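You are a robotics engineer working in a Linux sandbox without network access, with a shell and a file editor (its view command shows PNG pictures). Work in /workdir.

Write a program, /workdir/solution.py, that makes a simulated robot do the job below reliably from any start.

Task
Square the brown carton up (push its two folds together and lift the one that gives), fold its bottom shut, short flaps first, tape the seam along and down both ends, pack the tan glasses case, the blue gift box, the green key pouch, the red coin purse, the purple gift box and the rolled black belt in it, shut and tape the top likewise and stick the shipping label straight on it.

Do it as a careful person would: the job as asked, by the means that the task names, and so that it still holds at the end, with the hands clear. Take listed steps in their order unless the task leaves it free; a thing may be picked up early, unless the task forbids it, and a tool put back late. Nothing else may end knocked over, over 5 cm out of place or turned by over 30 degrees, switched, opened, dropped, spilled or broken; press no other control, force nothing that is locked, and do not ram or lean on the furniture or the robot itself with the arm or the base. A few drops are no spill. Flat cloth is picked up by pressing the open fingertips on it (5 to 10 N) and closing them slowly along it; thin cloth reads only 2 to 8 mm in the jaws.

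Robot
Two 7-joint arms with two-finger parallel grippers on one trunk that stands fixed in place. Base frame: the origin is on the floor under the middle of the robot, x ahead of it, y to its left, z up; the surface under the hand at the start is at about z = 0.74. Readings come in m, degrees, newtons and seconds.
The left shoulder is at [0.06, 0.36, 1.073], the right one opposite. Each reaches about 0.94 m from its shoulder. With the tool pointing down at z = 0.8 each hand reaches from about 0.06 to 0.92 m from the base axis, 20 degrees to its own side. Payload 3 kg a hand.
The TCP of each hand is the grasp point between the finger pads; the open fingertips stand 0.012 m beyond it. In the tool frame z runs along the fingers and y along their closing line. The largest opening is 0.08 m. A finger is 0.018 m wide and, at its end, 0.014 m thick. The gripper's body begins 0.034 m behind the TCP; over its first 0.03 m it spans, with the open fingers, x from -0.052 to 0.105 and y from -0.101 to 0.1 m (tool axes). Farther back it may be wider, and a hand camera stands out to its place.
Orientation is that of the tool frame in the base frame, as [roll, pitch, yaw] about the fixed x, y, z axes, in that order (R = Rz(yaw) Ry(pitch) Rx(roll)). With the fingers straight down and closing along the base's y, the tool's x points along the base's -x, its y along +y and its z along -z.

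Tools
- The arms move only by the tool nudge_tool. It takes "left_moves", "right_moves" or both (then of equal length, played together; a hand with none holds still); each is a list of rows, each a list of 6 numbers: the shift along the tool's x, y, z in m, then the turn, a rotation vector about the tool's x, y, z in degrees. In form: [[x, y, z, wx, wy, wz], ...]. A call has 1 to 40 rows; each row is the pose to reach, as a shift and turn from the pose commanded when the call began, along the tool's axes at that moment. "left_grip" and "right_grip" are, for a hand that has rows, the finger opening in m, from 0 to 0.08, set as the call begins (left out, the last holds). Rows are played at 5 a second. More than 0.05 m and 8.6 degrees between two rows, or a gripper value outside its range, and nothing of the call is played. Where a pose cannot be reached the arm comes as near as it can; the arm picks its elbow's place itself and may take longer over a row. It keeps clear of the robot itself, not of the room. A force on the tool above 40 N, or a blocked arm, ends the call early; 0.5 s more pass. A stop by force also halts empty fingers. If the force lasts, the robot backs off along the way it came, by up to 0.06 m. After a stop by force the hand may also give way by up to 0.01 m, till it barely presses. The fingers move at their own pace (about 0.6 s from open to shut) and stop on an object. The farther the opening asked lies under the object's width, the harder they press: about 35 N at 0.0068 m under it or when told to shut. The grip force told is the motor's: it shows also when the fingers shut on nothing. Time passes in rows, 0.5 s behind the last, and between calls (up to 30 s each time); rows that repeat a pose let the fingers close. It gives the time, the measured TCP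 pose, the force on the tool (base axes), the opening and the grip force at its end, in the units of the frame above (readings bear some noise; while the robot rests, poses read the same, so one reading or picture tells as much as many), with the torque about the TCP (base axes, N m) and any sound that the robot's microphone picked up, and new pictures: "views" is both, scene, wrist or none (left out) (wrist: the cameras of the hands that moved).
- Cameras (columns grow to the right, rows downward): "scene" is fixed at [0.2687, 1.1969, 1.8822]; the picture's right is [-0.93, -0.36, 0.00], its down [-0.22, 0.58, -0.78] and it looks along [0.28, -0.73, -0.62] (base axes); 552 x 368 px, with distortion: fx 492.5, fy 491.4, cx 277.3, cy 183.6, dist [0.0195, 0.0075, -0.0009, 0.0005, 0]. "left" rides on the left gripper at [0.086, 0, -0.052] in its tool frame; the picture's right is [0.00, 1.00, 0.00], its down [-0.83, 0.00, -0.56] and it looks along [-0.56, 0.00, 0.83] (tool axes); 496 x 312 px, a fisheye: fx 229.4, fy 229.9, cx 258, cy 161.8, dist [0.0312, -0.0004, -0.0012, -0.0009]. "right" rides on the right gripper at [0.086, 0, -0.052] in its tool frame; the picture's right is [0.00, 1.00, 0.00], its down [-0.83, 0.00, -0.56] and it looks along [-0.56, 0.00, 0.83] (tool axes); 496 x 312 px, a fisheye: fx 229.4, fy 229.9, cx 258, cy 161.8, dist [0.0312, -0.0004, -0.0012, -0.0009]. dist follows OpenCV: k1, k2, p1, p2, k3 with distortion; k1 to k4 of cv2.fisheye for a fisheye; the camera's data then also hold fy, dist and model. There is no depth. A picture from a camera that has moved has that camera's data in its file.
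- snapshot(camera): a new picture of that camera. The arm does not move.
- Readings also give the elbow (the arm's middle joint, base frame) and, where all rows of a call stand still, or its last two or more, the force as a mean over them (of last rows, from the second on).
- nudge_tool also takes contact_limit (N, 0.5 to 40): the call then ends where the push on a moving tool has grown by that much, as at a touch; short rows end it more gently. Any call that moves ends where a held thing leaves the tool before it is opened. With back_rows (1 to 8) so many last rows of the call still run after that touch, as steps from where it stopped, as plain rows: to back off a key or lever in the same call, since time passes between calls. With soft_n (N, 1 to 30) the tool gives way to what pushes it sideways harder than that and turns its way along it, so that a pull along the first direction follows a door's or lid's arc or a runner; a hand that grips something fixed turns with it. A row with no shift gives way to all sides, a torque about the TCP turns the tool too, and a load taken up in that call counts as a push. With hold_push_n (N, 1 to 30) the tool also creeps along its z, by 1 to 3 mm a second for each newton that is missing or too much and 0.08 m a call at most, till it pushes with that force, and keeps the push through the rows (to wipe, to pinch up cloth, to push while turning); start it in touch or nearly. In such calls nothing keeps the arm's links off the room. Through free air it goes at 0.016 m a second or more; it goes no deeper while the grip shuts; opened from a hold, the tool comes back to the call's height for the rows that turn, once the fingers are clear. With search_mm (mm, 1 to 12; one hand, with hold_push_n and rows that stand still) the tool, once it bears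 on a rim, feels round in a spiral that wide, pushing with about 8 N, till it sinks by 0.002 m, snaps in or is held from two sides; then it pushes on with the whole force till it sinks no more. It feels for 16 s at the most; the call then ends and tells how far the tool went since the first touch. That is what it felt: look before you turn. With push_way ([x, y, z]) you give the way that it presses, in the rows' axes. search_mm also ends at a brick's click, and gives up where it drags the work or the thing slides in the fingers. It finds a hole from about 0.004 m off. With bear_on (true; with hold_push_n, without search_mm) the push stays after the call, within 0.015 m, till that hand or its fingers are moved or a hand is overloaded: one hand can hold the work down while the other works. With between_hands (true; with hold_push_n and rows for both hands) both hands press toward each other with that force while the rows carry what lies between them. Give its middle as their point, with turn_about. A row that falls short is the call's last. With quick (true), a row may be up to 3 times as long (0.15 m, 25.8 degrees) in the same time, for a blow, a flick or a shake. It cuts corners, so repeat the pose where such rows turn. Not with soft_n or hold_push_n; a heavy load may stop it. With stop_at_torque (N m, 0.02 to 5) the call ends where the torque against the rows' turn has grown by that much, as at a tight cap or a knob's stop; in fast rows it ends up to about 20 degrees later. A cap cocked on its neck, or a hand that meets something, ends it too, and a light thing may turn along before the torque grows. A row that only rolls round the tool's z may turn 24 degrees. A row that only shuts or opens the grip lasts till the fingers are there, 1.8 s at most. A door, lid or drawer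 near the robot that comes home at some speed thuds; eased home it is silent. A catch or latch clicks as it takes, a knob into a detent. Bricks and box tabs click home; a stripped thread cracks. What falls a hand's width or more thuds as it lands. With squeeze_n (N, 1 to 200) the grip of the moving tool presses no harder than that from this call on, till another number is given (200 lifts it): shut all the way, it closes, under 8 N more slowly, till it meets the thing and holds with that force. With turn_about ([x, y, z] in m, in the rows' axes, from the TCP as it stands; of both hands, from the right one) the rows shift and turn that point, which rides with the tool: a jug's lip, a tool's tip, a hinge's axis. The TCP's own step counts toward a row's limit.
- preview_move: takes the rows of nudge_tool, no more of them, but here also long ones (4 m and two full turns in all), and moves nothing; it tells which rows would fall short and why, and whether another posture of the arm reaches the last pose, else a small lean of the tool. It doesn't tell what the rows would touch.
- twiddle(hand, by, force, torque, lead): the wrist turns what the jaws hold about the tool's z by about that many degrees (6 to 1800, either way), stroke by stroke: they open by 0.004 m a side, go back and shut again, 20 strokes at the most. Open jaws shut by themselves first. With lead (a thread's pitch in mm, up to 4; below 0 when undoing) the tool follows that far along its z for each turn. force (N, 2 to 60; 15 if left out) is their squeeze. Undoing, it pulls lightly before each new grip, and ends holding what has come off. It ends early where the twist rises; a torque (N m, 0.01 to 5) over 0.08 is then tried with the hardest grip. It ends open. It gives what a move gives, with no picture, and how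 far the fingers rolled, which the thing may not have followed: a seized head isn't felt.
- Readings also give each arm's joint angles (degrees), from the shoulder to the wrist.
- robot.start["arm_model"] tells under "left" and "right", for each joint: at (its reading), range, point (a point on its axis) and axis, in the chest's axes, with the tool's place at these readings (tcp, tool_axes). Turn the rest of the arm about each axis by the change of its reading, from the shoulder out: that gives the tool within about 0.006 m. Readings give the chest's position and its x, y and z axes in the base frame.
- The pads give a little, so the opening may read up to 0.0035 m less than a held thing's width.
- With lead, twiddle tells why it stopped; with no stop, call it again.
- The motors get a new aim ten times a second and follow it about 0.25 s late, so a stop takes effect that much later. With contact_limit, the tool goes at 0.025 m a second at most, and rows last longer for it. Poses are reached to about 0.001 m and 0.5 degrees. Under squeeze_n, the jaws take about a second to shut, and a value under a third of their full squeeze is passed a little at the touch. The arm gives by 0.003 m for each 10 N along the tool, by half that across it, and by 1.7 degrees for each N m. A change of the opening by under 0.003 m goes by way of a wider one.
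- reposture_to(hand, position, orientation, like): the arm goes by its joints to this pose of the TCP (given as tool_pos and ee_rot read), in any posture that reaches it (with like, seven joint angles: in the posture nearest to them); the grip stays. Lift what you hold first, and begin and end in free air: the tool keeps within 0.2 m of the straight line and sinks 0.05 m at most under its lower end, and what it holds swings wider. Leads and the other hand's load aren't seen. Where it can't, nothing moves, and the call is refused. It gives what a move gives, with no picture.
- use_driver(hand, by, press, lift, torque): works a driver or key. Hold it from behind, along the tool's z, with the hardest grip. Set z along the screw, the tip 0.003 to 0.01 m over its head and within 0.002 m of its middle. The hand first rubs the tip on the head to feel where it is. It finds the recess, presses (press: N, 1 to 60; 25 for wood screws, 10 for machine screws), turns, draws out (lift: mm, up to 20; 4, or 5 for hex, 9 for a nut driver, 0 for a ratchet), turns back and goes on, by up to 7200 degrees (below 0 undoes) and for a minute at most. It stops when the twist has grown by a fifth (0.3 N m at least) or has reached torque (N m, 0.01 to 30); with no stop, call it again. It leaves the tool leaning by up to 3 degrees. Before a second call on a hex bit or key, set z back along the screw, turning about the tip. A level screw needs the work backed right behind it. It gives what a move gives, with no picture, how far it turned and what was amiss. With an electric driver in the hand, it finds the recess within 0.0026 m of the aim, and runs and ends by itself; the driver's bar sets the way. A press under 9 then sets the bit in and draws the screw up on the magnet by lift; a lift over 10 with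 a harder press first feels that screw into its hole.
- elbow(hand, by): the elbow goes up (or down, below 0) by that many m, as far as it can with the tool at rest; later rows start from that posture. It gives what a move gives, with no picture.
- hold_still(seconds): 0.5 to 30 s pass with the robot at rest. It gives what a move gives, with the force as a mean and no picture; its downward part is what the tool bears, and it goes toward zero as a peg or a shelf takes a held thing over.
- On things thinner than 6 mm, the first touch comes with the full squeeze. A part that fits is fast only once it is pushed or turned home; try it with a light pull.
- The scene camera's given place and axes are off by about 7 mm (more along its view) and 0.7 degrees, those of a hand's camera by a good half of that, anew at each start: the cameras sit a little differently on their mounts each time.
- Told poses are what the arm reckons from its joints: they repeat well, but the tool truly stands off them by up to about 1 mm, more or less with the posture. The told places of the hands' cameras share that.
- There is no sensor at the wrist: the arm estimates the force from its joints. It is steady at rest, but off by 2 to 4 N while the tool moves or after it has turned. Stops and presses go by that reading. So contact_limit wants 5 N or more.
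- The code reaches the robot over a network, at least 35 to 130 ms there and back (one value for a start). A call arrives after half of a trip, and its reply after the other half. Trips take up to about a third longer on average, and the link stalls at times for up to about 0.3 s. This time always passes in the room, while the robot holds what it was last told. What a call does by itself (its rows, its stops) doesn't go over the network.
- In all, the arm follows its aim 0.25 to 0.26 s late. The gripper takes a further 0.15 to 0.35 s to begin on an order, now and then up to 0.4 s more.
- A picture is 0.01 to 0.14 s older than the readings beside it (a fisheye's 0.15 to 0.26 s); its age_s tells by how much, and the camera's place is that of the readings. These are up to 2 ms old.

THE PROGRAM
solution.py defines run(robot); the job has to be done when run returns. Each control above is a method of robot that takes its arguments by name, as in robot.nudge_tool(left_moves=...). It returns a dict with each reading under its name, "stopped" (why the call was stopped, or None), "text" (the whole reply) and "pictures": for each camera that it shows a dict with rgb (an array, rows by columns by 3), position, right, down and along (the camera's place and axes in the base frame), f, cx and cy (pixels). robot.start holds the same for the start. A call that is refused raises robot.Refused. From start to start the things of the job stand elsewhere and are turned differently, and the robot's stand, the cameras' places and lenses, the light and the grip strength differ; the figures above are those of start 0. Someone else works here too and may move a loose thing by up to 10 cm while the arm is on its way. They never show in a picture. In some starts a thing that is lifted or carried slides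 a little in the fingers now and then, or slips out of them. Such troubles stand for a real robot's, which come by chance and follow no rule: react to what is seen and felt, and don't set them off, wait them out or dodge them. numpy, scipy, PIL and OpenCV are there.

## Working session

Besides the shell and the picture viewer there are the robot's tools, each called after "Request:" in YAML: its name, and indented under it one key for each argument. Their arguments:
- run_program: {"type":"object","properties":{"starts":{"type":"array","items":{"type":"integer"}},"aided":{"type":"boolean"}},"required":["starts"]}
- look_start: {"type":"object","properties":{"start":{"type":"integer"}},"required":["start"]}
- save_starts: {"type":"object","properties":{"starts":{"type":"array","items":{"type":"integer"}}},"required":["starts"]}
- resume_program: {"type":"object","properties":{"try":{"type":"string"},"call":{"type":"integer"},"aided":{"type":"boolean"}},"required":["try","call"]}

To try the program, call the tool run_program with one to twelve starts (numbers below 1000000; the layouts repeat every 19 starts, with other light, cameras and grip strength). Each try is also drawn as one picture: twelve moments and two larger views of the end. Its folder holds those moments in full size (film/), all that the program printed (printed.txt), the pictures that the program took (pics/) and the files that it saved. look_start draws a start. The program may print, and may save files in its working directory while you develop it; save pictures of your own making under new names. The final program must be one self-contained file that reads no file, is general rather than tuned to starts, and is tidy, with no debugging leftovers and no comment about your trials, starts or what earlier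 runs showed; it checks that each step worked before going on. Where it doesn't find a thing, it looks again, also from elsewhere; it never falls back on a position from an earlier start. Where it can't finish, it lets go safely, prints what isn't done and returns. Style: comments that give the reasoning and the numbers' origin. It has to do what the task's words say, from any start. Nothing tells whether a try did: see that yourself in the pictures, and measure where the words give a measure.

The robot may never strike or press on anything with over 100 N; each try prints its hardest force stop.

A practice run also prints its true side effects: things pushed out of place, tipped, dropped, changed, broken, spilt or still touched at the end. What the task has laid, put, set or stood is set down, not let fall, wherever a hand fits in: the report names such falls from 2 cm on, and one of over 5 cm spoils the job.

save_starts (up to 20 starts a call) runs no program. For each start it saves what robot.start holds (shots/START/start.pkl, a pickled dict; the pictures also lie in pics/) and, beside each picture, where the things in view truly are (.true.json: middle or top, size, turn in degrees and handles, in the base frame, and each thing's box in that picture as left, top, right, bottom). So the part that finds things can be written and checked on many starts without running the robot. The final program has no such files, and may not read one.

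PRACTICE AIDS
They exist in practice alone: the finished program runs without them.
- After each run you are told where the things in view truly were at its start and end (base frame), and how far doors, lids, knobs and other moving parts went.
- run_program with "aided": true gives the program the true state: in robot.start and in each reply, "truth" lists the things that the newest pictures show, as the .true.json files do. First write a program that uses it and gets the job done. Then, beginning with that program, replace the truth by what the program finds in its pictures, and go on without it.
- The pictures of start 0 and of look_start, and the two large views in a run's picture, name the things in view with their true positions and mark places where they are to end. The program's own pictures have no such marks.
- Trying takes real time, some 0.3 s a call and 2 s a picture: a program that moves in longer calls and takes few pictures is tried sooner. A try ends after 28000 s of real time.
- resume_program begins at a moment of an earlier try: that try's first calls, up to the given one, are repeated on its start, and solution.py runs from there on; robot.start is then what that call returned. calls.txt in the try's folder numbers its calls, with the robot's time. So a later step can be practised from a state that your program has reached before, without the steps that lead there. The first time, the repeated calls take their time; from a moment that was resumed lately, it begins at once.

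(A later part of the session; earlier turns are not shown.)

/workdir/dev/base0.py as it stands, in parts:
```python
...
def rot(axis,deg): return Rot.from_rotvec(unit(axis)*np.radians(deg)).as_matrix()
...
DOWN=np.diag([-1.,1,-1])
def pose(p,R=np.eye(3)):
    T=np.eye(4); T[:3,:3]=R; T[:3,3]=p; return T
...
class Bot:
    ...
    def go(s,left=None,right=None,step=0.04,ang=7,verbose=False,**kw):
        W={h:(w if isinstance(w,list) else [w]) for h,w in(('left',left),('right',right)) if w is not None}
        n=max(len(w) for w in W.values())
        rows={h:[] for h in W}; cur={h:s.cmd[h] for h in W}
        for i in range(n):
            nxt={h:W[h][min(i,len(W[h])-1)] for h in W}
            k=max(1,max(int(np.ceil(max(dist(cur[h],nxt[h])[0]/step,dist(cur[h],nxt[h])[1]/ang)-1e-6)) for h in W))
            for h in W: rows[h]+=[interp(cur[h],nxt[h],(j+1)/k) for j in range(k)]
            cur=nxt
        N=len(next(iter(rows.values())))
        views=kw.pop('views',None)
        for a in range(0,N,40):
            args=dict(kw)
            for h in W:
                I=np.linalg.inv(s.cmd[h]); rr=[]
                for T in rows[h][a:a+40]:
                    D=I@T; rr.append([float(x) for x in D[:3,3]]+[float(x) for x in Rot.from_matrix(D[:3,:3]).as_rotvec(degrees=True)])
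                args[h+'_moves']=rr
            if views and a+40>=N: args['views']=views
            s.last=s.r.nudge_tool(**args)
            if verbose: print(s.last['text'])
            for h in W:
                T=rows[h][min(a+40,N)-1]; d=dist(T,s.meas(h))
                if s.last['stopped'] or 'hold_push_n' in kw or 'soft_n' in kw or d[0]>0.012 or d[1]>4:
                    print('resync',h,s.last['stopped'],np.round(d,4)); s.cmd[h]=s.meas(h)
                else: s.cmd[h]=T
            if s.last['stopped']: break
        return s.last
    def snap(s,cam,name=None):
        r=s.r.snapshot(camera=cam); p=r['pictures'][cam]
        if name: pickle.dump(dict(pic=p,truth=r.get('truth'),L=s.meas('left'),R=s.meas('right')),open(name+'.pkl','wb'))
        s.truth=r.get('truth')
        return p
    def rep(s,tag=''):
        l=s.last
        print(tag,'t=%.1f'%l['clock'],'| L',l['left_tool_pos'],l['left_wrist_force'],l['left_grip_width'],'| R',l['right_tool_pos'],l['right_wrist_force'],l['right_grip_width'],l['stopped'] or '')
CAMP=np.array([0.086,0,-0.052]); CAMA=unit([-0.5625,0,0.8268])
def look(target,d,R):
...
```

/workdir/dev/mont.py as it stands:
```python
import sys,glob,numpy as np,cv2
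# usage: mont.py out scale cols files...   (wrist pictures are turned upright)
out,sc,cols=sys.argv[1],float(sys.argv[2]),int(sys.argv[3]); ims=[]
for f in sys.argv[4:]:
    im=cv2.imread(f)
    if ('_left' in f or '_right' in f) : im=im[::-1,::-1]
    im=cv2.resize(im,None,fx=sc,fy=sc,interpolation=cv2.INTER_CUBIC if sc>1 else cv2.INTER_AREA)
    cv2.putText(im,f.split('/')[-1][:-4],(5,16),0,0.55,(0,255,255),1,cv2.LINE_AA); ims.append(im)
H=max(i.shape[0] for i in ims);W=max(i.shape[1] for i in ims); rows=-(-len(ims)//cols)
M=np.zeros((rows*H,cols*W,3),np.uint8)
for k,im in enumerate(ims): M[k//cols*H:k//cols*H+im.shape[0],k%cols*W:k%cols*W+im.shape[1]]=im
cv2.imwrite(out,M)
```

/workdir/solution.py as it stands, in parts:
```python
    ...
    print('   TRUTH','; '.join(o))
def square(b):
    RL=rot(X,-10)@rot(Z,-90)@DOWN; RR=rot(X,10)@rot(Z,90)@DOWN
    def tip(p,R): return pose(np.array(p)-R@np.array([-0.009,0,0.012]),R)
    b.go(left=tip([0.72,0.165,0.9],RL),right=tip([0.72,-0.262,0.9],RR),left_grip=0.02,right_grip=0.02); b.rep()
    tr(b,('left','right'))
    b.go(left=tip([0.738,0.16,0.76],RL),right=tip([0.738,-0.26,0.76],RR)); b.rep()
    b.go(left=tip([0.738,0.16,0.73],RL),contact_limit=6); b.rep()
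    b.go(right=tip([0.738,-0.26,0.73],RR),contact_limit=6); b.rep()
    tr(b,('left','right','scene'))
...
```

View /workdir/v/b.png

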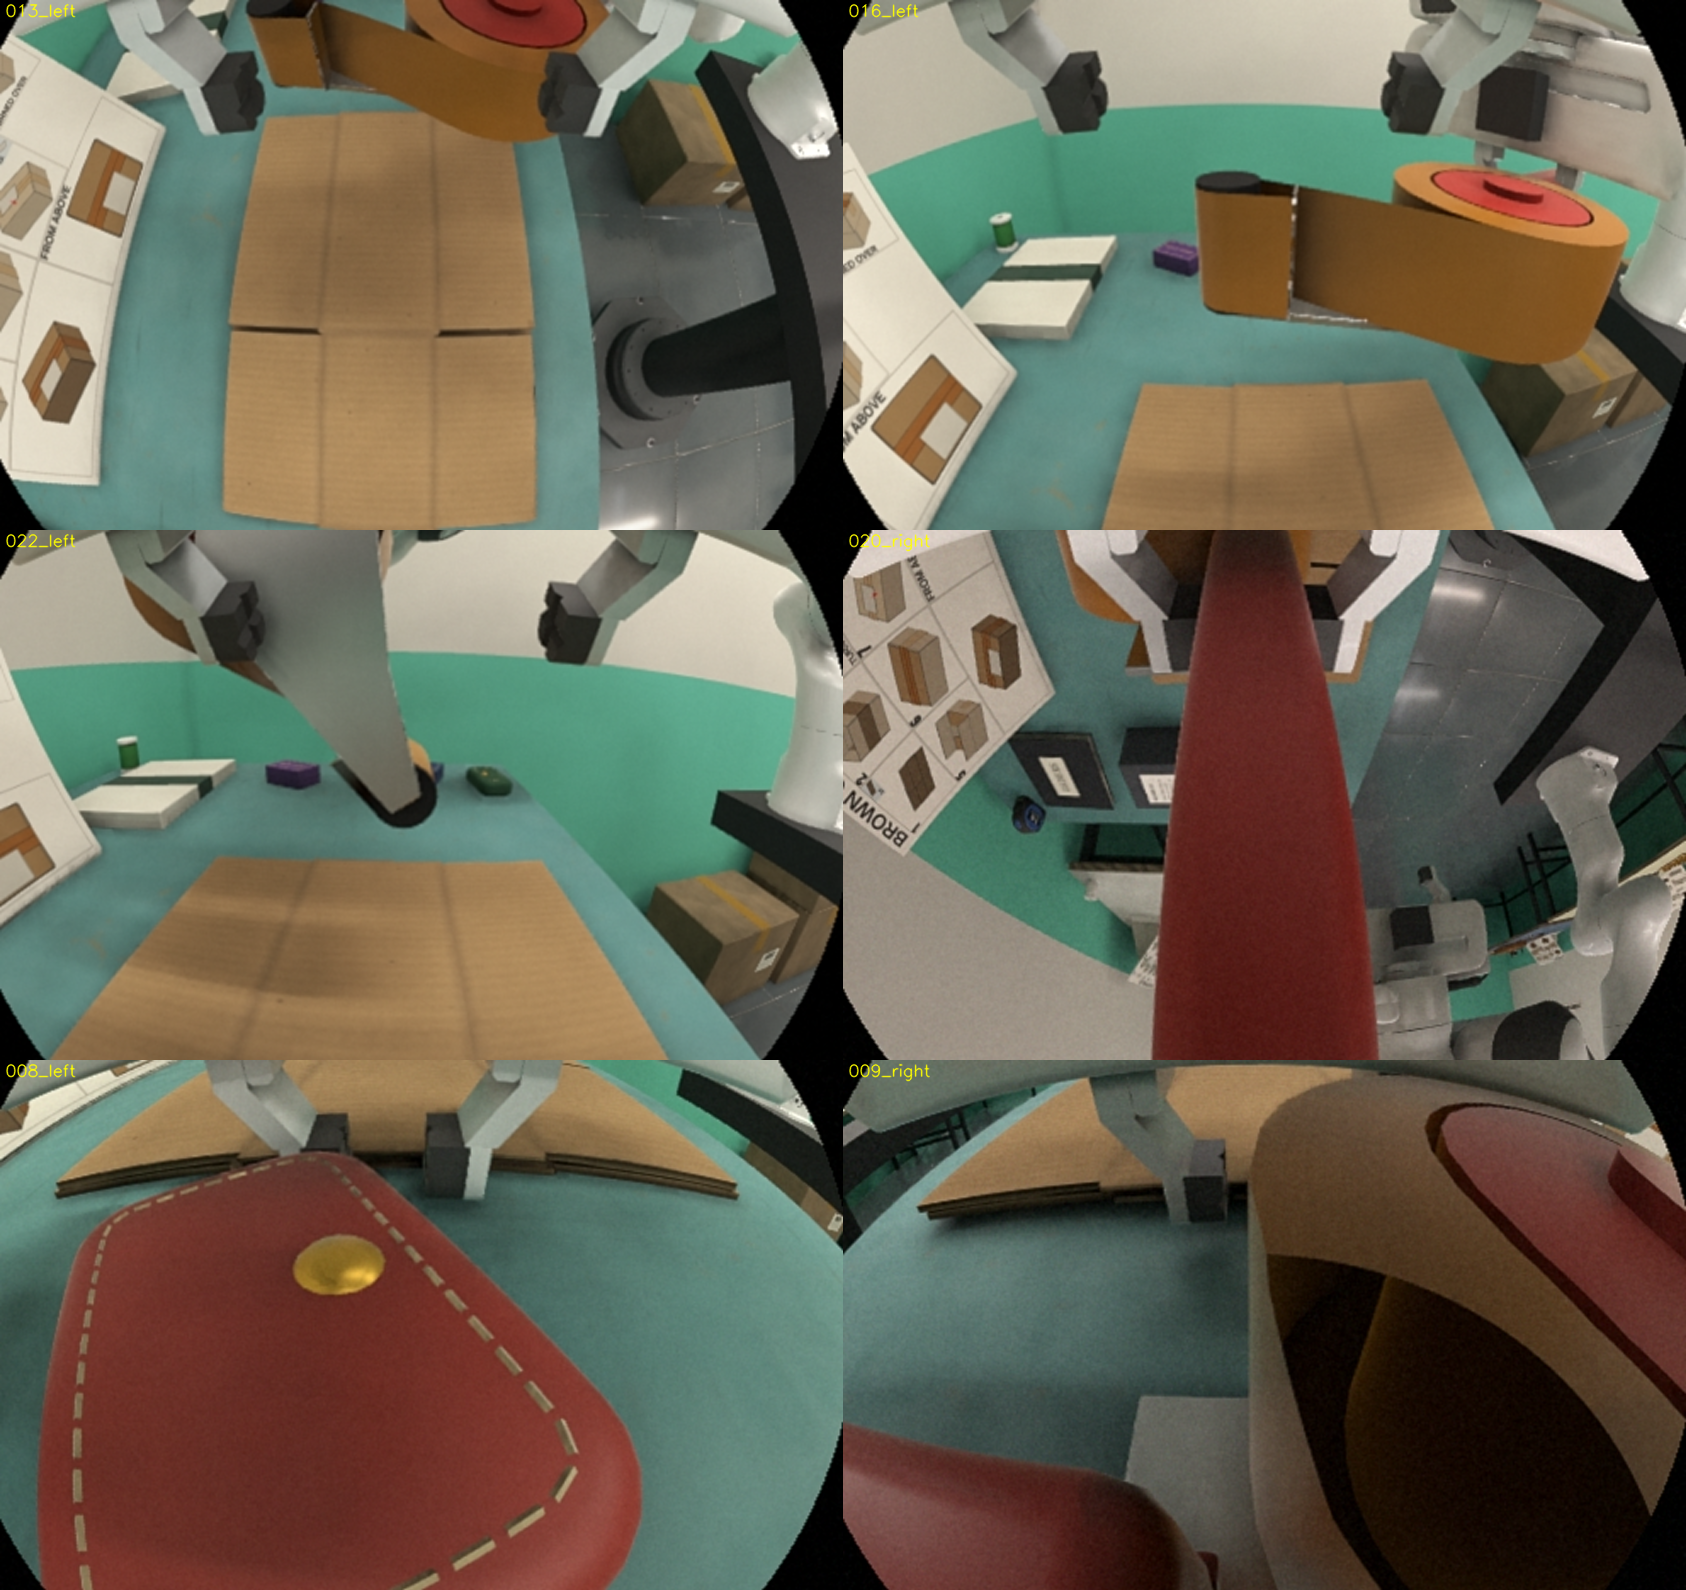

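```bash
cd /workdir; python3 - <<'E'
s=open('dev/e2.py').read()
tr=s[:s.index('def square')]
open('dev/base0.py','a').write(tr)
t=open('dev/base0.py').read().replace("print('resync',h,s.last['stopped'],np.round(d,4))","print('resync',h,(s.last['stopped'] or '')[:70],np.round(d,4))").replace("l['stopped'] or '')\n","[v for k,v in l.items() if 'sound' in k or 'hear' in k] or '')\n")
open('dev/base0.py','w').write(t)
E
cat > dev/e2.py <<'E'
def square(b):
    RL=rot(X,-5)@rot(Z,-90)@DOWN; RR=rot(X,0)@rot(Z,-90)@DOWN
    def tl(p,R): return pose(np.array(p)-R@np.array([-0.009,0,0.012]),R)
    def tR(p,R): return pose(np.array(p)-R@np.array([0.009,0,0.012]),R)
    x=0.712
    b.go(left=tl([x,0.165,0.9],RL),right=tR([x,-0.262,0.9],RR),left_grip=0.02,right_grip=0.02); b.rep()
    b.go(left=tl([x,0.16,0.741],RL),right=tR([x,-0.259,0.742],RR),step=0.02); b.rep()
    b.go(left=tl([x,0.14,0.741],RL),contact_limit=12); b.rep()
    tr(b,('left','right'),('wall',))
    yl=(b.cmd['left']@[-0.009,0,0.012,1])[1]; print(yl)
    for th in (10,20,30,45,60,75):
        t=np.radians(th); d=0.166*(1-np.cos(t))
        b.go(left=tl([x,yl+d+0.002,0.741+0.018*np.sin(np.radians(min(25,th/2.5)))],rot(X,-min(25,th/2.5))@rot(Z,-90)@DOWN),right=tR([x,-0.259,0.742+0.166*(np.sin(t)-0.035)],RR),step=0.01); b.rep(str(th))
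        tr(b,('scene',),('wall',))
    b.go(left=pose(b.cmd['left'][:3,3]+[0,0.1,0.02],RL),step=0.01);b.rep()
    tr(b,('scene',),('wall',))
    b.go(left=tl([x,0.165,1.0],RL),right=tR([x,-0.3,1.0],RR))
    tr(b,('scene','left'),('wall',))
    b.r.hold_still(seconds=10)
    tr(b,('left',),('wall',))
NOSE=np.array([-0.193,-0.033,0])
def gun(b):
    b.go(right=pose([0.70,-0.317,0.86],DOWN),left=pose([0.7,0.2,1.0],rot(Z,-90)@DOWN),right_grip=0.05)
    b.go(right=pose([0.70,-0.317,0.769],DOWN))
    b.go(right=[b.cmd['right']]*3,right_grip=0)
    b.go(right=pose([0.70,-0.317,0.98],DOWN),step=0.02); b.rep()
    RG=np.array([Z,X,Y]).T
    def G(p,a=0):
        R=rot(Y,a)@RG
        return pose(np.array(p)-R@NOSE,R)
    y=-0.1
    b.go(right=G([0.84,y,0.85]));b.go(right=G([0.84,y,0.785]),left=pose([0.75,0.03,0.78],rot(Z,-90)@rot(Y,-25)@DOWN)); b.rep()
    b.go(left=pose([0.75,0.03,0.74],rot(Z,-90)@rot(Y,-25)@DOWN),contact_limit=15); b.rep()
    b.go(left=pose([0,0,-0.004])@b.cmd['left']); b.rep()
    b.snap('left')
    for z in (0.77,0.765,0.762,0.759,0.756):
        b.go(right=G([0.84,y,z])); b.rep(str(z))
    tr(b,('left',),('gun','tape'))
    for x in (0.83,0.82,0.80,0.76):
        b.go(right=G([x,y,z]),step=0.005); b.rep(str(x))
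    tr(b,('left',),('gun','tape'))
    b.go(right=G([0.72,y,z+0.02]),step=0.005); b.rep('up')
    tr(b,('left',),('gun','tape'))
    for a in (20,40,55,70):
        b.go(right=G([0.72,y,z+0.02+max(0,a-40)*0.001],a),step=0.01); b.rep(str(a))
        tr(b,('left',),('gun','tape'))
    b.go(right=G([0.68,y,z+0.08],a),step=0.01,verbose=True)
    tr(b,('left','scene'),('gun','tape'))
def run(robot):
    b=Bot(robot)
    k=robot.start['left_tool_pos'][1]
    if abs(k-0.2195)<1e-3: gun(b)
    if abs(k-0.1903)<1e-3: square(b)
E
cat dev/base0.py dev/e2.py > solution.py
```

```text
(no output)
```

Request:
run_program:
  starts: [2,15]
  aided: true

```text
start 2: the program ran to its end; ended at 32 s after 24 calls; force stops 1, the hardest at 40 N; side effects: none; picture: runs/004_start2/film.png
truly, at the start (base frame, m): brown carton middle [0.738, 0.035, 0.742], turned -90.0 degrees; tan glasses case middle [0.737, 0.368, 0.756], turned 106.0 degrees; brown carton inside top [0.693, 0.035, 0.828], turned -90.0 degrees; blue gift box middle [0.707, -0.547, 0.751], turned -17.0 degrees; green key pouch middle [0.595, -0.501, 0.751], turned 97.0 degrees; red coin purse middle [0.735, 0.24, 0.752], turned -167.0 degrees; purple gift box middle [0.88, -0.517, 0.754], turned 151.0 degrees; rolled black belt middle [0.64, 0.277, 0.755], turned 103.0 degrees; shipping label middle [0.848, 0.3, 0.815], turned -90.0 degrees; brown carton right bottom flap middle [0.648, -0.17, 0.745], turned to -0.0 degrees (shut 90.0, open 0.0); brown carton back bottom flap middle [0.644, -0.135, 0.752], turned to 0.0 degrees (shut 90.0, open 0.0); brown carton left bottom flap middle [0.648, 0.07, 0.749], turned to 0.0 degrees (shut 90.0, open 0.0); brown carton back wall middle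 [0.738, -0.135, 0.752], turned to 178.0 degrees (shut 90.0, open 0.0); brown carton front bottom flap middle [0.644, 0.035, 0.742], turned to 0.0 degrees (shut 90.0, open 0.0); red tape gun middle [0.752, -0.35, 0.769], turned 0.0 degrees; brown carton left wall middle [0.738, 0.07, 0.749], turned to 2.0 degrees (shut 90.0, open 0.0)
truly, at the end (base frame, m): brown carton middle [0.738, 0.027, 0.742], turned -90.0 degrees; tan glasses case middle [0.778, 0.462, 0.756], turned 130.0 degrees; brown carton inside top [0.694, 0.027, 0.828], turned -90.0 degrees; blue gift box middle [0.707, -0.547, 0.751], turned -17.0 degrees; green key pouch middle [0.595, -0.501, 0.751], turned 97.0 degrees; red coin purse middle [0.765, 0.386, 0.752], turned 115.0 degrees; purple gift box middle [0.88, -0.517, 0.754], turned 151.0 degrees; rolled black belt middle [0.64, 0.277, 0.755], turned 103.0 degrees; shipping label middle [0.869, 0.374, 0.815], turned -134.0 degrees; red tape gun middle [0.751, -0.352, 0.769], turned 0.0 degrees; brown carton left wall middle [0.738, 0.062, 0.749], turned to 2.0 degrees (shut 90.0, open 0.0); brown carton left bottom flap middle [0.648, 0.062, 0.749], turned to 0.0 degrees (shut 90.0, open 0.0); brown carton left top flap middle [0.828, 0.062, 0.749], turned to 0.0 degrees (shut 90.0, open 0.0); brown carton back wall middle [0.739, -0.143, 0.752], turned to 178.0 degrees (shut 90.0, open 0.0); brown carton front bottom flap middle [0.644, 0.027, 0.742], turned to 0.0 degrees (shut 90.0, open 0.0); brown carton back bottom flap middle [0.645, -0.143, 0.752], turned to 0.0 degrees (shut 90.0, open 0.0)
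truly, parts that move: brown carton right bottom flap turns from 90 (shut) to 0 (open) degrees: -0 at the start, -0 to -0 on the way, -0 at the end; brown carton back bottom flap turns from 90 (shut) to 0 (open) degrees: 0 at the start, 0 to 0 on the way, 0 at the end; brown carton left bottom flap turns from 90 (shut) to 0 (open) degrees: 0 at the start, 0 to 0 on the way, 0 at the end; brown carton back wall turns from 90 (shut) to 0 (open) degrees: 178 at the start, 178 to 178 on the way, 178 at the end; brown carton front bottom flap turns from 90 (shut) to 0 (open) degrees: 0 at the start, 0 to 0 on the way, 0 at the end; brown carton left wall turns from 90 (shut) to 0 (open) degrees: 2 at the start, 2 to 2 on the way, 2 at the end; brown carton left top flap turns from 90 (shut) to 0 (open) degrees: 0 at the start, 0 to 0 on the way, 0 at the end; brown carton back top flap turns from 90 (shut) to 0 (open) degrees: 0 at the start, 0 to 0 on the way, 0 at the end
 t=3.3 | L [0.7124, 0.1747, 0.9109] [0.8, -6.2, 6.5] 0.0195 | R [0.7117, -0.2712, 0.9114] [0.8, 4.0, -1.9] 0.0203 
resync left stopped in row 8 (left hand): the force on the tool passed its limit a [0.0009 0.2519]
resync right stopped in row 8 (left hand): the force on the tool passed its limit a [0.0018 0.4123]
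 t=5.8 | L [0.7116, 0.1702, 0.753] [-1.0, -5.9, 7.1] 0.0195 | R [0.7121, -0.2687, 0.7557] [2.1, 3.2, -1.0] 0.0203 
resync left stopped in row 1 (left hand): the force on the tool changed by as much [0.0055 0.483 ]
 t=7.6 | L [0.7124, 0.1555, 0.7527] [0.6, 1.1, 0.1] 0.0195 | R [0.7123, -0.2729, 0.7559] [0.9, 3.7, -2.4] 0.0203 
   TRUTH left wall=2; back wall=178
0.14556652316698943
10 t=8.9 | L [0.7108, 0.1601, 0.7533] [1.3, -1.1, 0.5] 0.0195 | R [0.7121, -0.2717, 0.7771] [1.0, 2.9, -1.7] 0.0203 
   TRUTH left wall=2; back wall=178
20 t=10.2 | L [0.7113, 0.1686, 0.7543] [1.1, -1.5, -1.5] 0.0195 | R [0.712, -0.272, 0.8049] [1.8, 3.4, -2.4] 0.0203 
   TRUTH left wall=2; back wall=178
30 t=11.5 | L [0.7112, 0.1811, 0.7545] [2.1, -0.7, -0.2] 0.0195 | R [0.712, -0.2722, 0.8314] [0.2, 4.2, -1.5] 0.0203 
   TRUTH left wall=2; back wall=178
45 t=12.9 | L [0.711, 0.2087, 0.7548] [3.2, -1.8, 1.0] 0.0195 | R [0.7119, -0.2718, 0.8656] [0.9, 2.4, -0.5] 0.0203 
   TRUTH left wall=2; back wall=178
60 t=14.4 | L [0.7101, 0.2377, 0.7587] [-2.2, -13.2, 8.0] 0.0195 | R [0.7118, -0.2718, 0.8927] [2.3, 3.9, -0.2] 0.0203 
   TRUTH left wall=2; back wall=178
75 t=16.1 | L [0.7105, 0.2771, 0.7585] [-2.4, -15.4, 6.5] 0.0195 | R [0.7117, -0.2721, 0.909] [2.5, 2.9, -0.5] 0.0203 
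   TRUTH back wall=178; left wall=2
 t=19.0 | L [0.712, 0.3844, 0.7746] [2.6, -2.2, -1.3] 0.0195 | R [0.712, -0.2713, 0.9089] [1.0, 3.7, -1.5] 0.0203 
   TRUTH back wall=178; left wall=2
   TRUTH left wall=2; back wall=178
   TRUTH left wall=2; back wall=178

start 15: the program ran to its end; ended at 52 s after 33 calls; force stops 0; side effects: order carton left is still touched; order carton left top is still touched; order gun is still touched; picture: runs/004_start15/film.png
truly, at the start (base frame, m): brown carton middle [0.738, 0.085, 0.742], turned -90.0 degrees; tan glasses case middle [0.608, 0.483, 0.756], turned -77.0 degrees; brown carton inside top [0.693, 0.085, 0.828], turned -90.0 degrees; blue gift box middle [0.819, -0.485, 0.751], turned 177.0 degrees; green key pouch middle [0.603, -0.438, 0.751], turned 75.0 degrees; red coin purse middle [0.736, 0.469, 0.752], turned 40.0 degrees; purple gift box middle [0.919, -0.475, 0.754], turned -99.0 degrees; rolled black belt middle [0.61, 0.356, 0.755], turned -43.0 degrees; shipping label middle [0.848, 0.35, 0.815], turned -90.0 degrees; brown carton back bottom flap middle [0.644, -0.085, 0.752], turned to 0.0 degrees (shut 90.0, open 0.0); brown carton back wall middle [0.738, -0.085, 0.752], turned to 178.0 degrees (shut 90.0, open 0.0); brown carton left bottom flap middle [0.648, 0.12, 0.749], turned to 0.0 degrees (shut 90.0, open 0.0); brown carton front bottom flap middle [0.644, 0.085, 0.742], turned to 0.0 degrees (shut 90.0, open 0.0); red tape gun middle [0.752, -0.3, 0.769], turned 0.0 degrees; brown carton back top flap middle [0.832, -0.085, 0.752], turned to 0.0 degrees (shut 90.0, open 0.0); brown carton left wall middle [0.738, 0.12, 0.749], turned to 2.0 degrees (shut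 90.0, open 0.0)
truly, at the end (base frame, m): brown carton middle [0.742, 0.081, 0.742], turned -90.0 degrees; tan glasses case middle [0.608, 0.483, 0.756], turned -77.0 degrees; blue gift box middle [0.819, -0.485, 0.751], turned 177.0 degrees; green key pouch middle [0.603, -0.438, 0.751], turned 75.0 degrees; red coin purse middle [0.736, 0.469, 0.752], turned 40.0 degrees; purple gift box middle [0.919, -0.475, 0.754], turned -99.0 degrees; rolled black belt middle [0.61, 0.356, 0.755], turned -43.0 degrees; shipping label middle [0.848, 0.35, 0.815], turned -90.0 degrees; brown carton left wall middle [0.742, 0.116, 0.749], turned to 2.0 degrees (shut 90.0, open 0.0); red tape gun middle [0.834, -0.101, 0.863], turned 179.0 degrees; brown carton front top flap middle [0.836, 0.08, 0.742], turned to 0.1 degrees (shut 90.0, open 0.0); brown carton front bottom flap middle [0.648, 0.082, 0.742], turned to 0.0 degrees (shut 90.0, open 0.0); brown carton left top flap middle [0.832, 0.116, 0.748], turned to 0.2 degrees (shut 90.0, open 0.0); brown carton left bottom flap middle [0.653, 0.117, 0.749], turned to 0.0 degrees (shut 90.0, open 0.0); brown carton back wall middle [0.741, -0.089, 0.752], turned to 178.0 degrees (shut 90.0, open 0.0); brown carton back top flap middle [0.835, -0.089, 0.751], turned to 0.3 degrees (shut 90.0, open 0.0)
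truly, parts that move: brown carton back bottom flap turns from 90 (shut) to 0 (open) degrees: 0 at the start, 0 to 0 on the way, 0 at the end; brown carton back wall turns from 90 (shut) to 0 (open) degrees: 178 at the start, 178 to 178 on the way, 178 at the end; brown carton left bottom flap turns from 90 (shut) to 0 (open) degrees: 0 at the start, 0 to 0 on the way, 0 at the end; brown carton front bottom flap turns from 90 (shut) to 0 (open) degrees: 0 at the start, 0 to 0 on the way, 0 at the end; brown carton back top flap turns from 90 (shut) to 0 (open) degrees: 0 at the start, 0 to 0.3 on the way, 0.3 at the end; brown carton left wall turns from 90 (shut) to 0 (open) degrees: 2 at the start, 2 to 2 on the way, 2 at the end; brown carton left top flap turns from 90 (shut) to 0 (open) degrees: 0 at the start, 0 to 0.3 on the way, 0.2 at the end; brown carton front top flap turns from 90 (shut) to 0 (open) degrees: 0 at the start, 0 to 0.1 on the way, 0.1 at the end
71] [-0.8, -1.2, 7.6] 0.08 | R [0.8015, -0.1747, 0.9933] [-2.0, -0.7, -6.3] 0.0218 
0.82 t=37.3 | L [0.7484, 0.043, 0.768] [0.0, -3.7, 8.4] 0.08 | R [0.8545, -0.1012, 0.9567] [-2.0, -2.3, 10.8] 0.0218 
0.8 t=38.7 | L [0.7483, 0.0429, 0.7686] [-0.7, -2.5, 8.8] 0.08 | R [0.8339, -0.1007, 0.9564] [-0.1, -0.3, 11.2] 0.0218 
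0.76 t=40.9 | L [0.7484, 0.0429, 0.7688] [0.8, -3.5, 8.6] 0.08 | R [0.7942, -0.1008, 0.9563] [3.1, 0.1, 10.3] 0.0218 
   TRUTH red tape gun [0.811, -0.099, 0.905] yaw 112.0 tilt 91
up t=43.5 | L [0.7484, 0.0432, 0.7672] [0.1, -3.2, 7.6] 0.08 | R [0.7536, -0.1009, 0.9696] [-1.2, -0.3, -5.2] 0.0218 
   TRUTH red tape gun [0.77, -0.1, 0.918] yaw 120.0 tilt 90
20 t=46.4 | L [0.7484, 0.0433, 0.7673] [1.0, -2.6, 7.7] 0.08 | R [0.8169, -0.1014, 0.9465] [-1.7, 0.2, -6.6] 0.0218 
   TRUTH red tape gun [0.815, -0.1, 0.893] yaw 179.0 tilt 90
resync right  [0.0254 7.3035]
40 t=48.1 | L [0.7483, 0.0433, 0.7673] [2.2, -4.1, 6.3] 0.08 | R [0.8497, -0.1017, 0.9186] [-0.2, -0.6, -6.2] 0.0218 
   TRUTH red tape gun [0.835, -0.099, 0.866] yaw 180.0 tilt 90
resync right  [ 0.064 21.801]
55 t=49.3 | L [0.7483, 0.0433, 0.7673] [1.0, -2.5, 7.0] 0.08 | R [0.85, -0.1018, 0.918] [-1.5, 0.6, -7.5] 0.0218 
   TRUTH red tape gun [0.836, -0.1, 0.866] yaw 179.0 tilt 90
resync right  [ 0.0981 35.702 ]
70 t=50.4 | L [0.7483, 0.0433, 0.7673] [1.1, -3.2, 6.6] 0.08 | R [0.8501, -0.1012, 0.9165] [-0.9, -0.4, -8.4] 0.0218 
   TRUTH red tape gun [0.835, -0.1, 0.864] yaw 180.0 tilt 90
clock: 51.4
left_tool_pos: [0.7483, 0.0433, 0.7673]
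left_ee_rot: [-180.0, 23.3, 90.0]
left_wrist_force: [1.0, -2.8, 7.1]
left_torque: [0.34, -0.01, 0.06]
left_grip_width: 0.08
left_grasp_force: 0.1
left_joint angles: [7.2, 60.6, 19.4, 76.8, 9.1, 37.8, -80.9]
left_elbow: [0.3679, 0.2941, 1.1609]
right_tool_pos: [0.85, -0.1018, 0.9151]
right_ee_rot: [-90.3, -54.7, 0.1]
right_wrist_force: [-0.9, -0.5, -6.0]
right_torque: [0.52, -0.17, -0.26]
right_grip_width: 0.0218
right_grasp_force: 40.8
right_joint angles: [-8.9, 94.1, 62.4, 26.5, 27.4, 75.0, 109.1]
right_elbow: [0.3799, -0.336, 1.0119]
right hand out of reach, approached as far as the arm can: row 1 (row 1: joint 2 at its end (1 is at the shoulder); short by 0.007 m and 5.0 degrees)
right joints allow a turn about the tool's z of: [10.0, -320.0]
chest position: [-0.0002, -0.0, 1.0729]
chest axes: [[1.0, 0.0, 0.0001], [0.0, 1.0, 0.0], [-0.0001, 0.0, 1.0]]
resync right  [ 0.0496 34.7009]
   TRUTH red tape gun [0.834, -0.101, 0.863] yaw 179.0 tilt 90
```

```bash
cd /workdir; head -c 3000 runs/004_start2/printed.txt;  head -c 3500 runs/004_start15/printed.txt; python3 dev/mont.py v/a.png 0.9 3 $(ls runs/004_start2/pics/*.png | tail -n +4); python3 dev/mont.py v/b.png 1.1 3 $(ls runs/004_start15/pics/*.png | tail -n +4)
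```

```text
 t=3.3 | L [0.7124, 0.1747, 0.9109] [0.8, -6.2, 6.5] 0.0195 | R [0.7117, -0.2712, 0.9114] [0.8, 4.0, -1.9] 0.0203 
resync left stopped in row 8 (left hand): the force on the tool passed its limit a [0.0009 0.2519]
resync right stopped in row 8 (left hand): the force on the tool passed its limit a [0.0018 0.4123]
 t=5.8 | L [0.7116, 0.1702, 0.753] [-1.0, -5.9, 7.1] 0.0195 | R [0.7121, -0.2687, 0.7557] [2.1, 3.2, -1.0] 0.0203 
resync left stopped in row 1 (left hand): the force on the tool changed by as much [0.0055 0.483 ]
 t=7.6 | L [0.7124, 0.1555, 0.7527] [0.6, 1.1, 0.1] 0.0195 | R [0.7123, -0.2729, 0.7559] [0.9, 3.7, -2.4] 0.0203 
   TRUTH left wall=2; back wall=178
0.14556652316698943
10 t=8.9 | L [0.7108, 0.1601, 0.7533] [1.3, -1.1, 0.5] 0.0195 | R [0.7121, -0.2717, 0.7771] [1.0, 2.9, -1.7] 0.0203 
   TRUTH left wall=2; back wall=178
20 t=10.2 | L [0.7113, 0.1686, 0.7543] [1.1, -1.5, -1.5] 0.0195 | R [0.712, -0.272, 0.8049] [1.8, 3.4, -2.4] 0.0203 
   TRUTH left wall=2; back wall=178
30 t=11.5 | L [0.7112, 0.1811, 0.7545] [2.1, -0.7, -0.2] 0.0195 | R [0.712, -0.2722, 0.8314] [0.2, 4.2, -1.5] 0.0203 
   TRUTH left wall=2; back wall=178
45 t=12.9 | L [0.711, 0.2087, 0.7548] [3.2, -1.8, 1.0] 0.0195 | R [0.7119, -0.2718, 0.8656] [0.9, 2.4, -0.5] 0.0203 
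   TRUTH left wall=2; back wall=178
60 t=14.4 | L [0.7101, 0.2377, 0.7587] [-2.2, -13.2, 8.0] 0.0195 | R [0.7118, -0.2718, 0.8927] [2.3, 3.9, -0.2] 0.0203 
   TRUTH left wall=2; back wall=178
75 t=16.1 | L [0.7105, 0.2771, 0.7585] [-2.4, -15.4, 6.5] 0.0195 | R [0.7117, -0.2721, 0.909] [2.5, 2.9, -0.5] 0.0203 
   TRUTH back wall=178; left wall=2
 t=19.0 | L [0.712, 0.3844, 0.7746] [2.6, -2.2, -1.3] 0.0195 | R [0.712, -0.2713, 0.9089] [1.0, 3.7, -1.5] 0.0203 
   TRUTH back wall=178; left wall=2
   TRUTH left wall=2; back wall=178
   TRUTH left wall=2; back wall=178
 t=9.0 | L [0.7001, 0.1996, 0.9999] [-1.2, -2.7, -3.6] 0.08 | R [0.6994, -0.3168, 0.9803] [0.3, -0.8, -5.7] 0.0218 
resync right  [ 0.1402 58.7707]
resync left  [ 0.2512 22.5002]
resync right  [ 0.1377 57.2196]
 t=12.9 | L [0.7055, 0.1806, 0.9761] [-1.4, -0.1, -3.4] 0.08 | R [0.7873, -0.2027, 1.0109] [-1.4, -1.7, -4.3] 0.0218 
resync left stopped in row 8 (left hand): the force on the tool changed by as much [0.0308 1.8111]
 t=24.2 | L [0.7471, 0.0434, 0.7676] [-1.1, -1.0, 1.7] 0.08 | R [0.7869, -0.2031, 1.0106] [-1.2, 0.0, -4.6] 0.0218 
 t=25.0 | L [0.7472, 0.0434, 0.7674] [-3.9, -1.4, 7.8] 0.08 | R [0.7868, -0.203, 1.011] [-1.0, 0.4, -4.8] 0.0218 
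resync right  [ 0.14  56.036]
0.77 t=26.1 | L [0.7473, 0.0434, 0.7673] [-4.3, -0.8, 8.1] 0.08 | R [0.7874, -0.2003, 1.01] [-0.8, -0.9, -4.8] 0.0218 
resync right  [ 0.1369 54.0173]
0.765 t=26.9 | L [0.7477, 0.0433, 0.7671] [-1.1, -1.9, 6.8] 0.08 | R [0.7898, -0.1964, 1.0082] [-0.8, 0.4, -6.1] 0.0218 
resync right  [ 0.1346 52.3627]
0.762 t=28.7 | L [0.7477, 0.0433, 0.7671] [-1.8, -1.7, 8.4] 0.08 | R [0.7914, -0.1945, 1.0053] [-0.5, -2.6, -5.4] 0.0218 
resync right  [ 0.1325 50.8633]
0.759 t=29.7 | L [0.7477, 0.0433, 0.7671] [1.2, -1.9, 5.6] 0.08 | R [0.7919, -0.1911, 1.0038] [-1.1, -0.9, -5.1] 0.0218 
resync right  [ 0.1265 47.7008]
0.756 t=30.9 | L [0.7479, 0.0434, 0.7671] [-0.7, -1.1, 7.7] 0.08 | R [0.7957, -0.1859, 1.0004] [-1.0, -1.1, -4.7] 0.0218 
   TRUTH red tape gun [0.836, -0.192, 0.965] yaw -31.0 tilt 58
resync right  [ 0.1064 41.9604]
0.83 t=32.4 | L [0.7479, 0.0434, 0.7671] [-0.8, -1.2, 7.6] 0.08 | R [0.8015, -0.1747, 0.9933] [-2.0, -0.7, -6.3] 0.0218 
0.82 t=37.3 | L [0.7484, 0.043, 0.768] [0.0, -3.7, 8.4] 0.08 | R [0.8545, -0.1012, 0.9567] [-2.0, -2.3, 10.8] 0.0218 
0.8 t=38.7 | L [0.7483, 0.0429, 0.7686] [-0.7, -2.5, 8.8] 0.08 | R [0.8339, -0.1007, 0.9564] [-0.1, -0.3, 11.2] 0.0218 
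0.76 t=40.9 | L [0.7484, 0.0429, 0.7688] [0.8, -3.5, 8.6] 0.08 | R [0.7942, -0.1008, 0.9563] [3.1, 0.1, 10.3] 0.0218 
   TRUTH red tape gun [0.811, -0.099, 0.905] yaw 112.0 tilt 91
up t=43.5 | L [0.7484, 0.0432, 0.7672] [0.1, -3.2, 7.6] 0.08 | R [0.7536, -0.1009, 0.9696] [-1.2, -0.3, -5.2] 0.0218 
   TRUTH red tape gun [0.77, -0.1, 0.918] yaw 120.0 tilt 90
20 t=46.4 | L [0.7484, 0.0433, 0.7673] [1.0, -2.6, 7.7] 0.08 | R [0.8169, -0.1014, 0.9465] [-1.7, 0.2, -6.6] 0.0218 
   TRUTH red tape gun [0.815, -0.1, 0.893] yaw 179.0 tilt 90
resync right  [0.0254 7.3035]
40 t=48.1 | L [0.7483, 0.0433, 0.7673] [2.2, -4.1, 6.3] 0.08 | R [0.8497, -0.1017, 0.9186] [-0.2, -0.6, -6.2] 0.0218 
   TRUTH red tape gun [0.835, -0.099, 0.866] yaw 180.0 tilt 90
resync right  [ 0.064 21.801]
55 t=49.3 | L [0.7483, 0.0433, 0.7673] [1.0, -2.5, 7.0] 0.08 | R [0.85, -0.1018, 0.918] [-1.5, 0.6, -7.5] 0.0218 
   TRUTH red tape gun [0.836, -0.1, 0.866] yaw 179.0 tilt 90
resync right  [ 0.0981 35.702 ]
70 t=50.4 | L [0.7483, 0.0433, 0.7673] [1.1, -3.2, 6.6] 0.08 | R [0.8501, -0.1012, 0.9165] [-0.9, -0.4, -8.4] 0.0218 
   TRUTH red tape gun [0.835, -0.1, 0.864] yaw 180.0 tilt 90
clock: 51.4
left_tool_pos: [0.7483, 0.0433, 0.7673]
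left_ee_rot: [-180.0, 23.3, 90.0]
left_wrist_force: [1.0, -2.8, 7.1]
left_torque: [0.34, -0.01, 0.06]
left_grip_width: 0.08
left_grasp_force: 0.1
left_joint angles: [7.2, 60.6, 19.4, 76.8, 9.1, 37.8, -80.9]
left_elbow: [0.3679, 0.2941, 1.1609]
right_tool_pos: [0.85, -0.1018, 0.9151]
right_ee_rot: [-90.3, -54.7, 0.1]
right_wrist_force: [-0.9, -0.5, -6.0]
right_torque: [0.52, -0.17, -0.26]
right_grip_width: 
```

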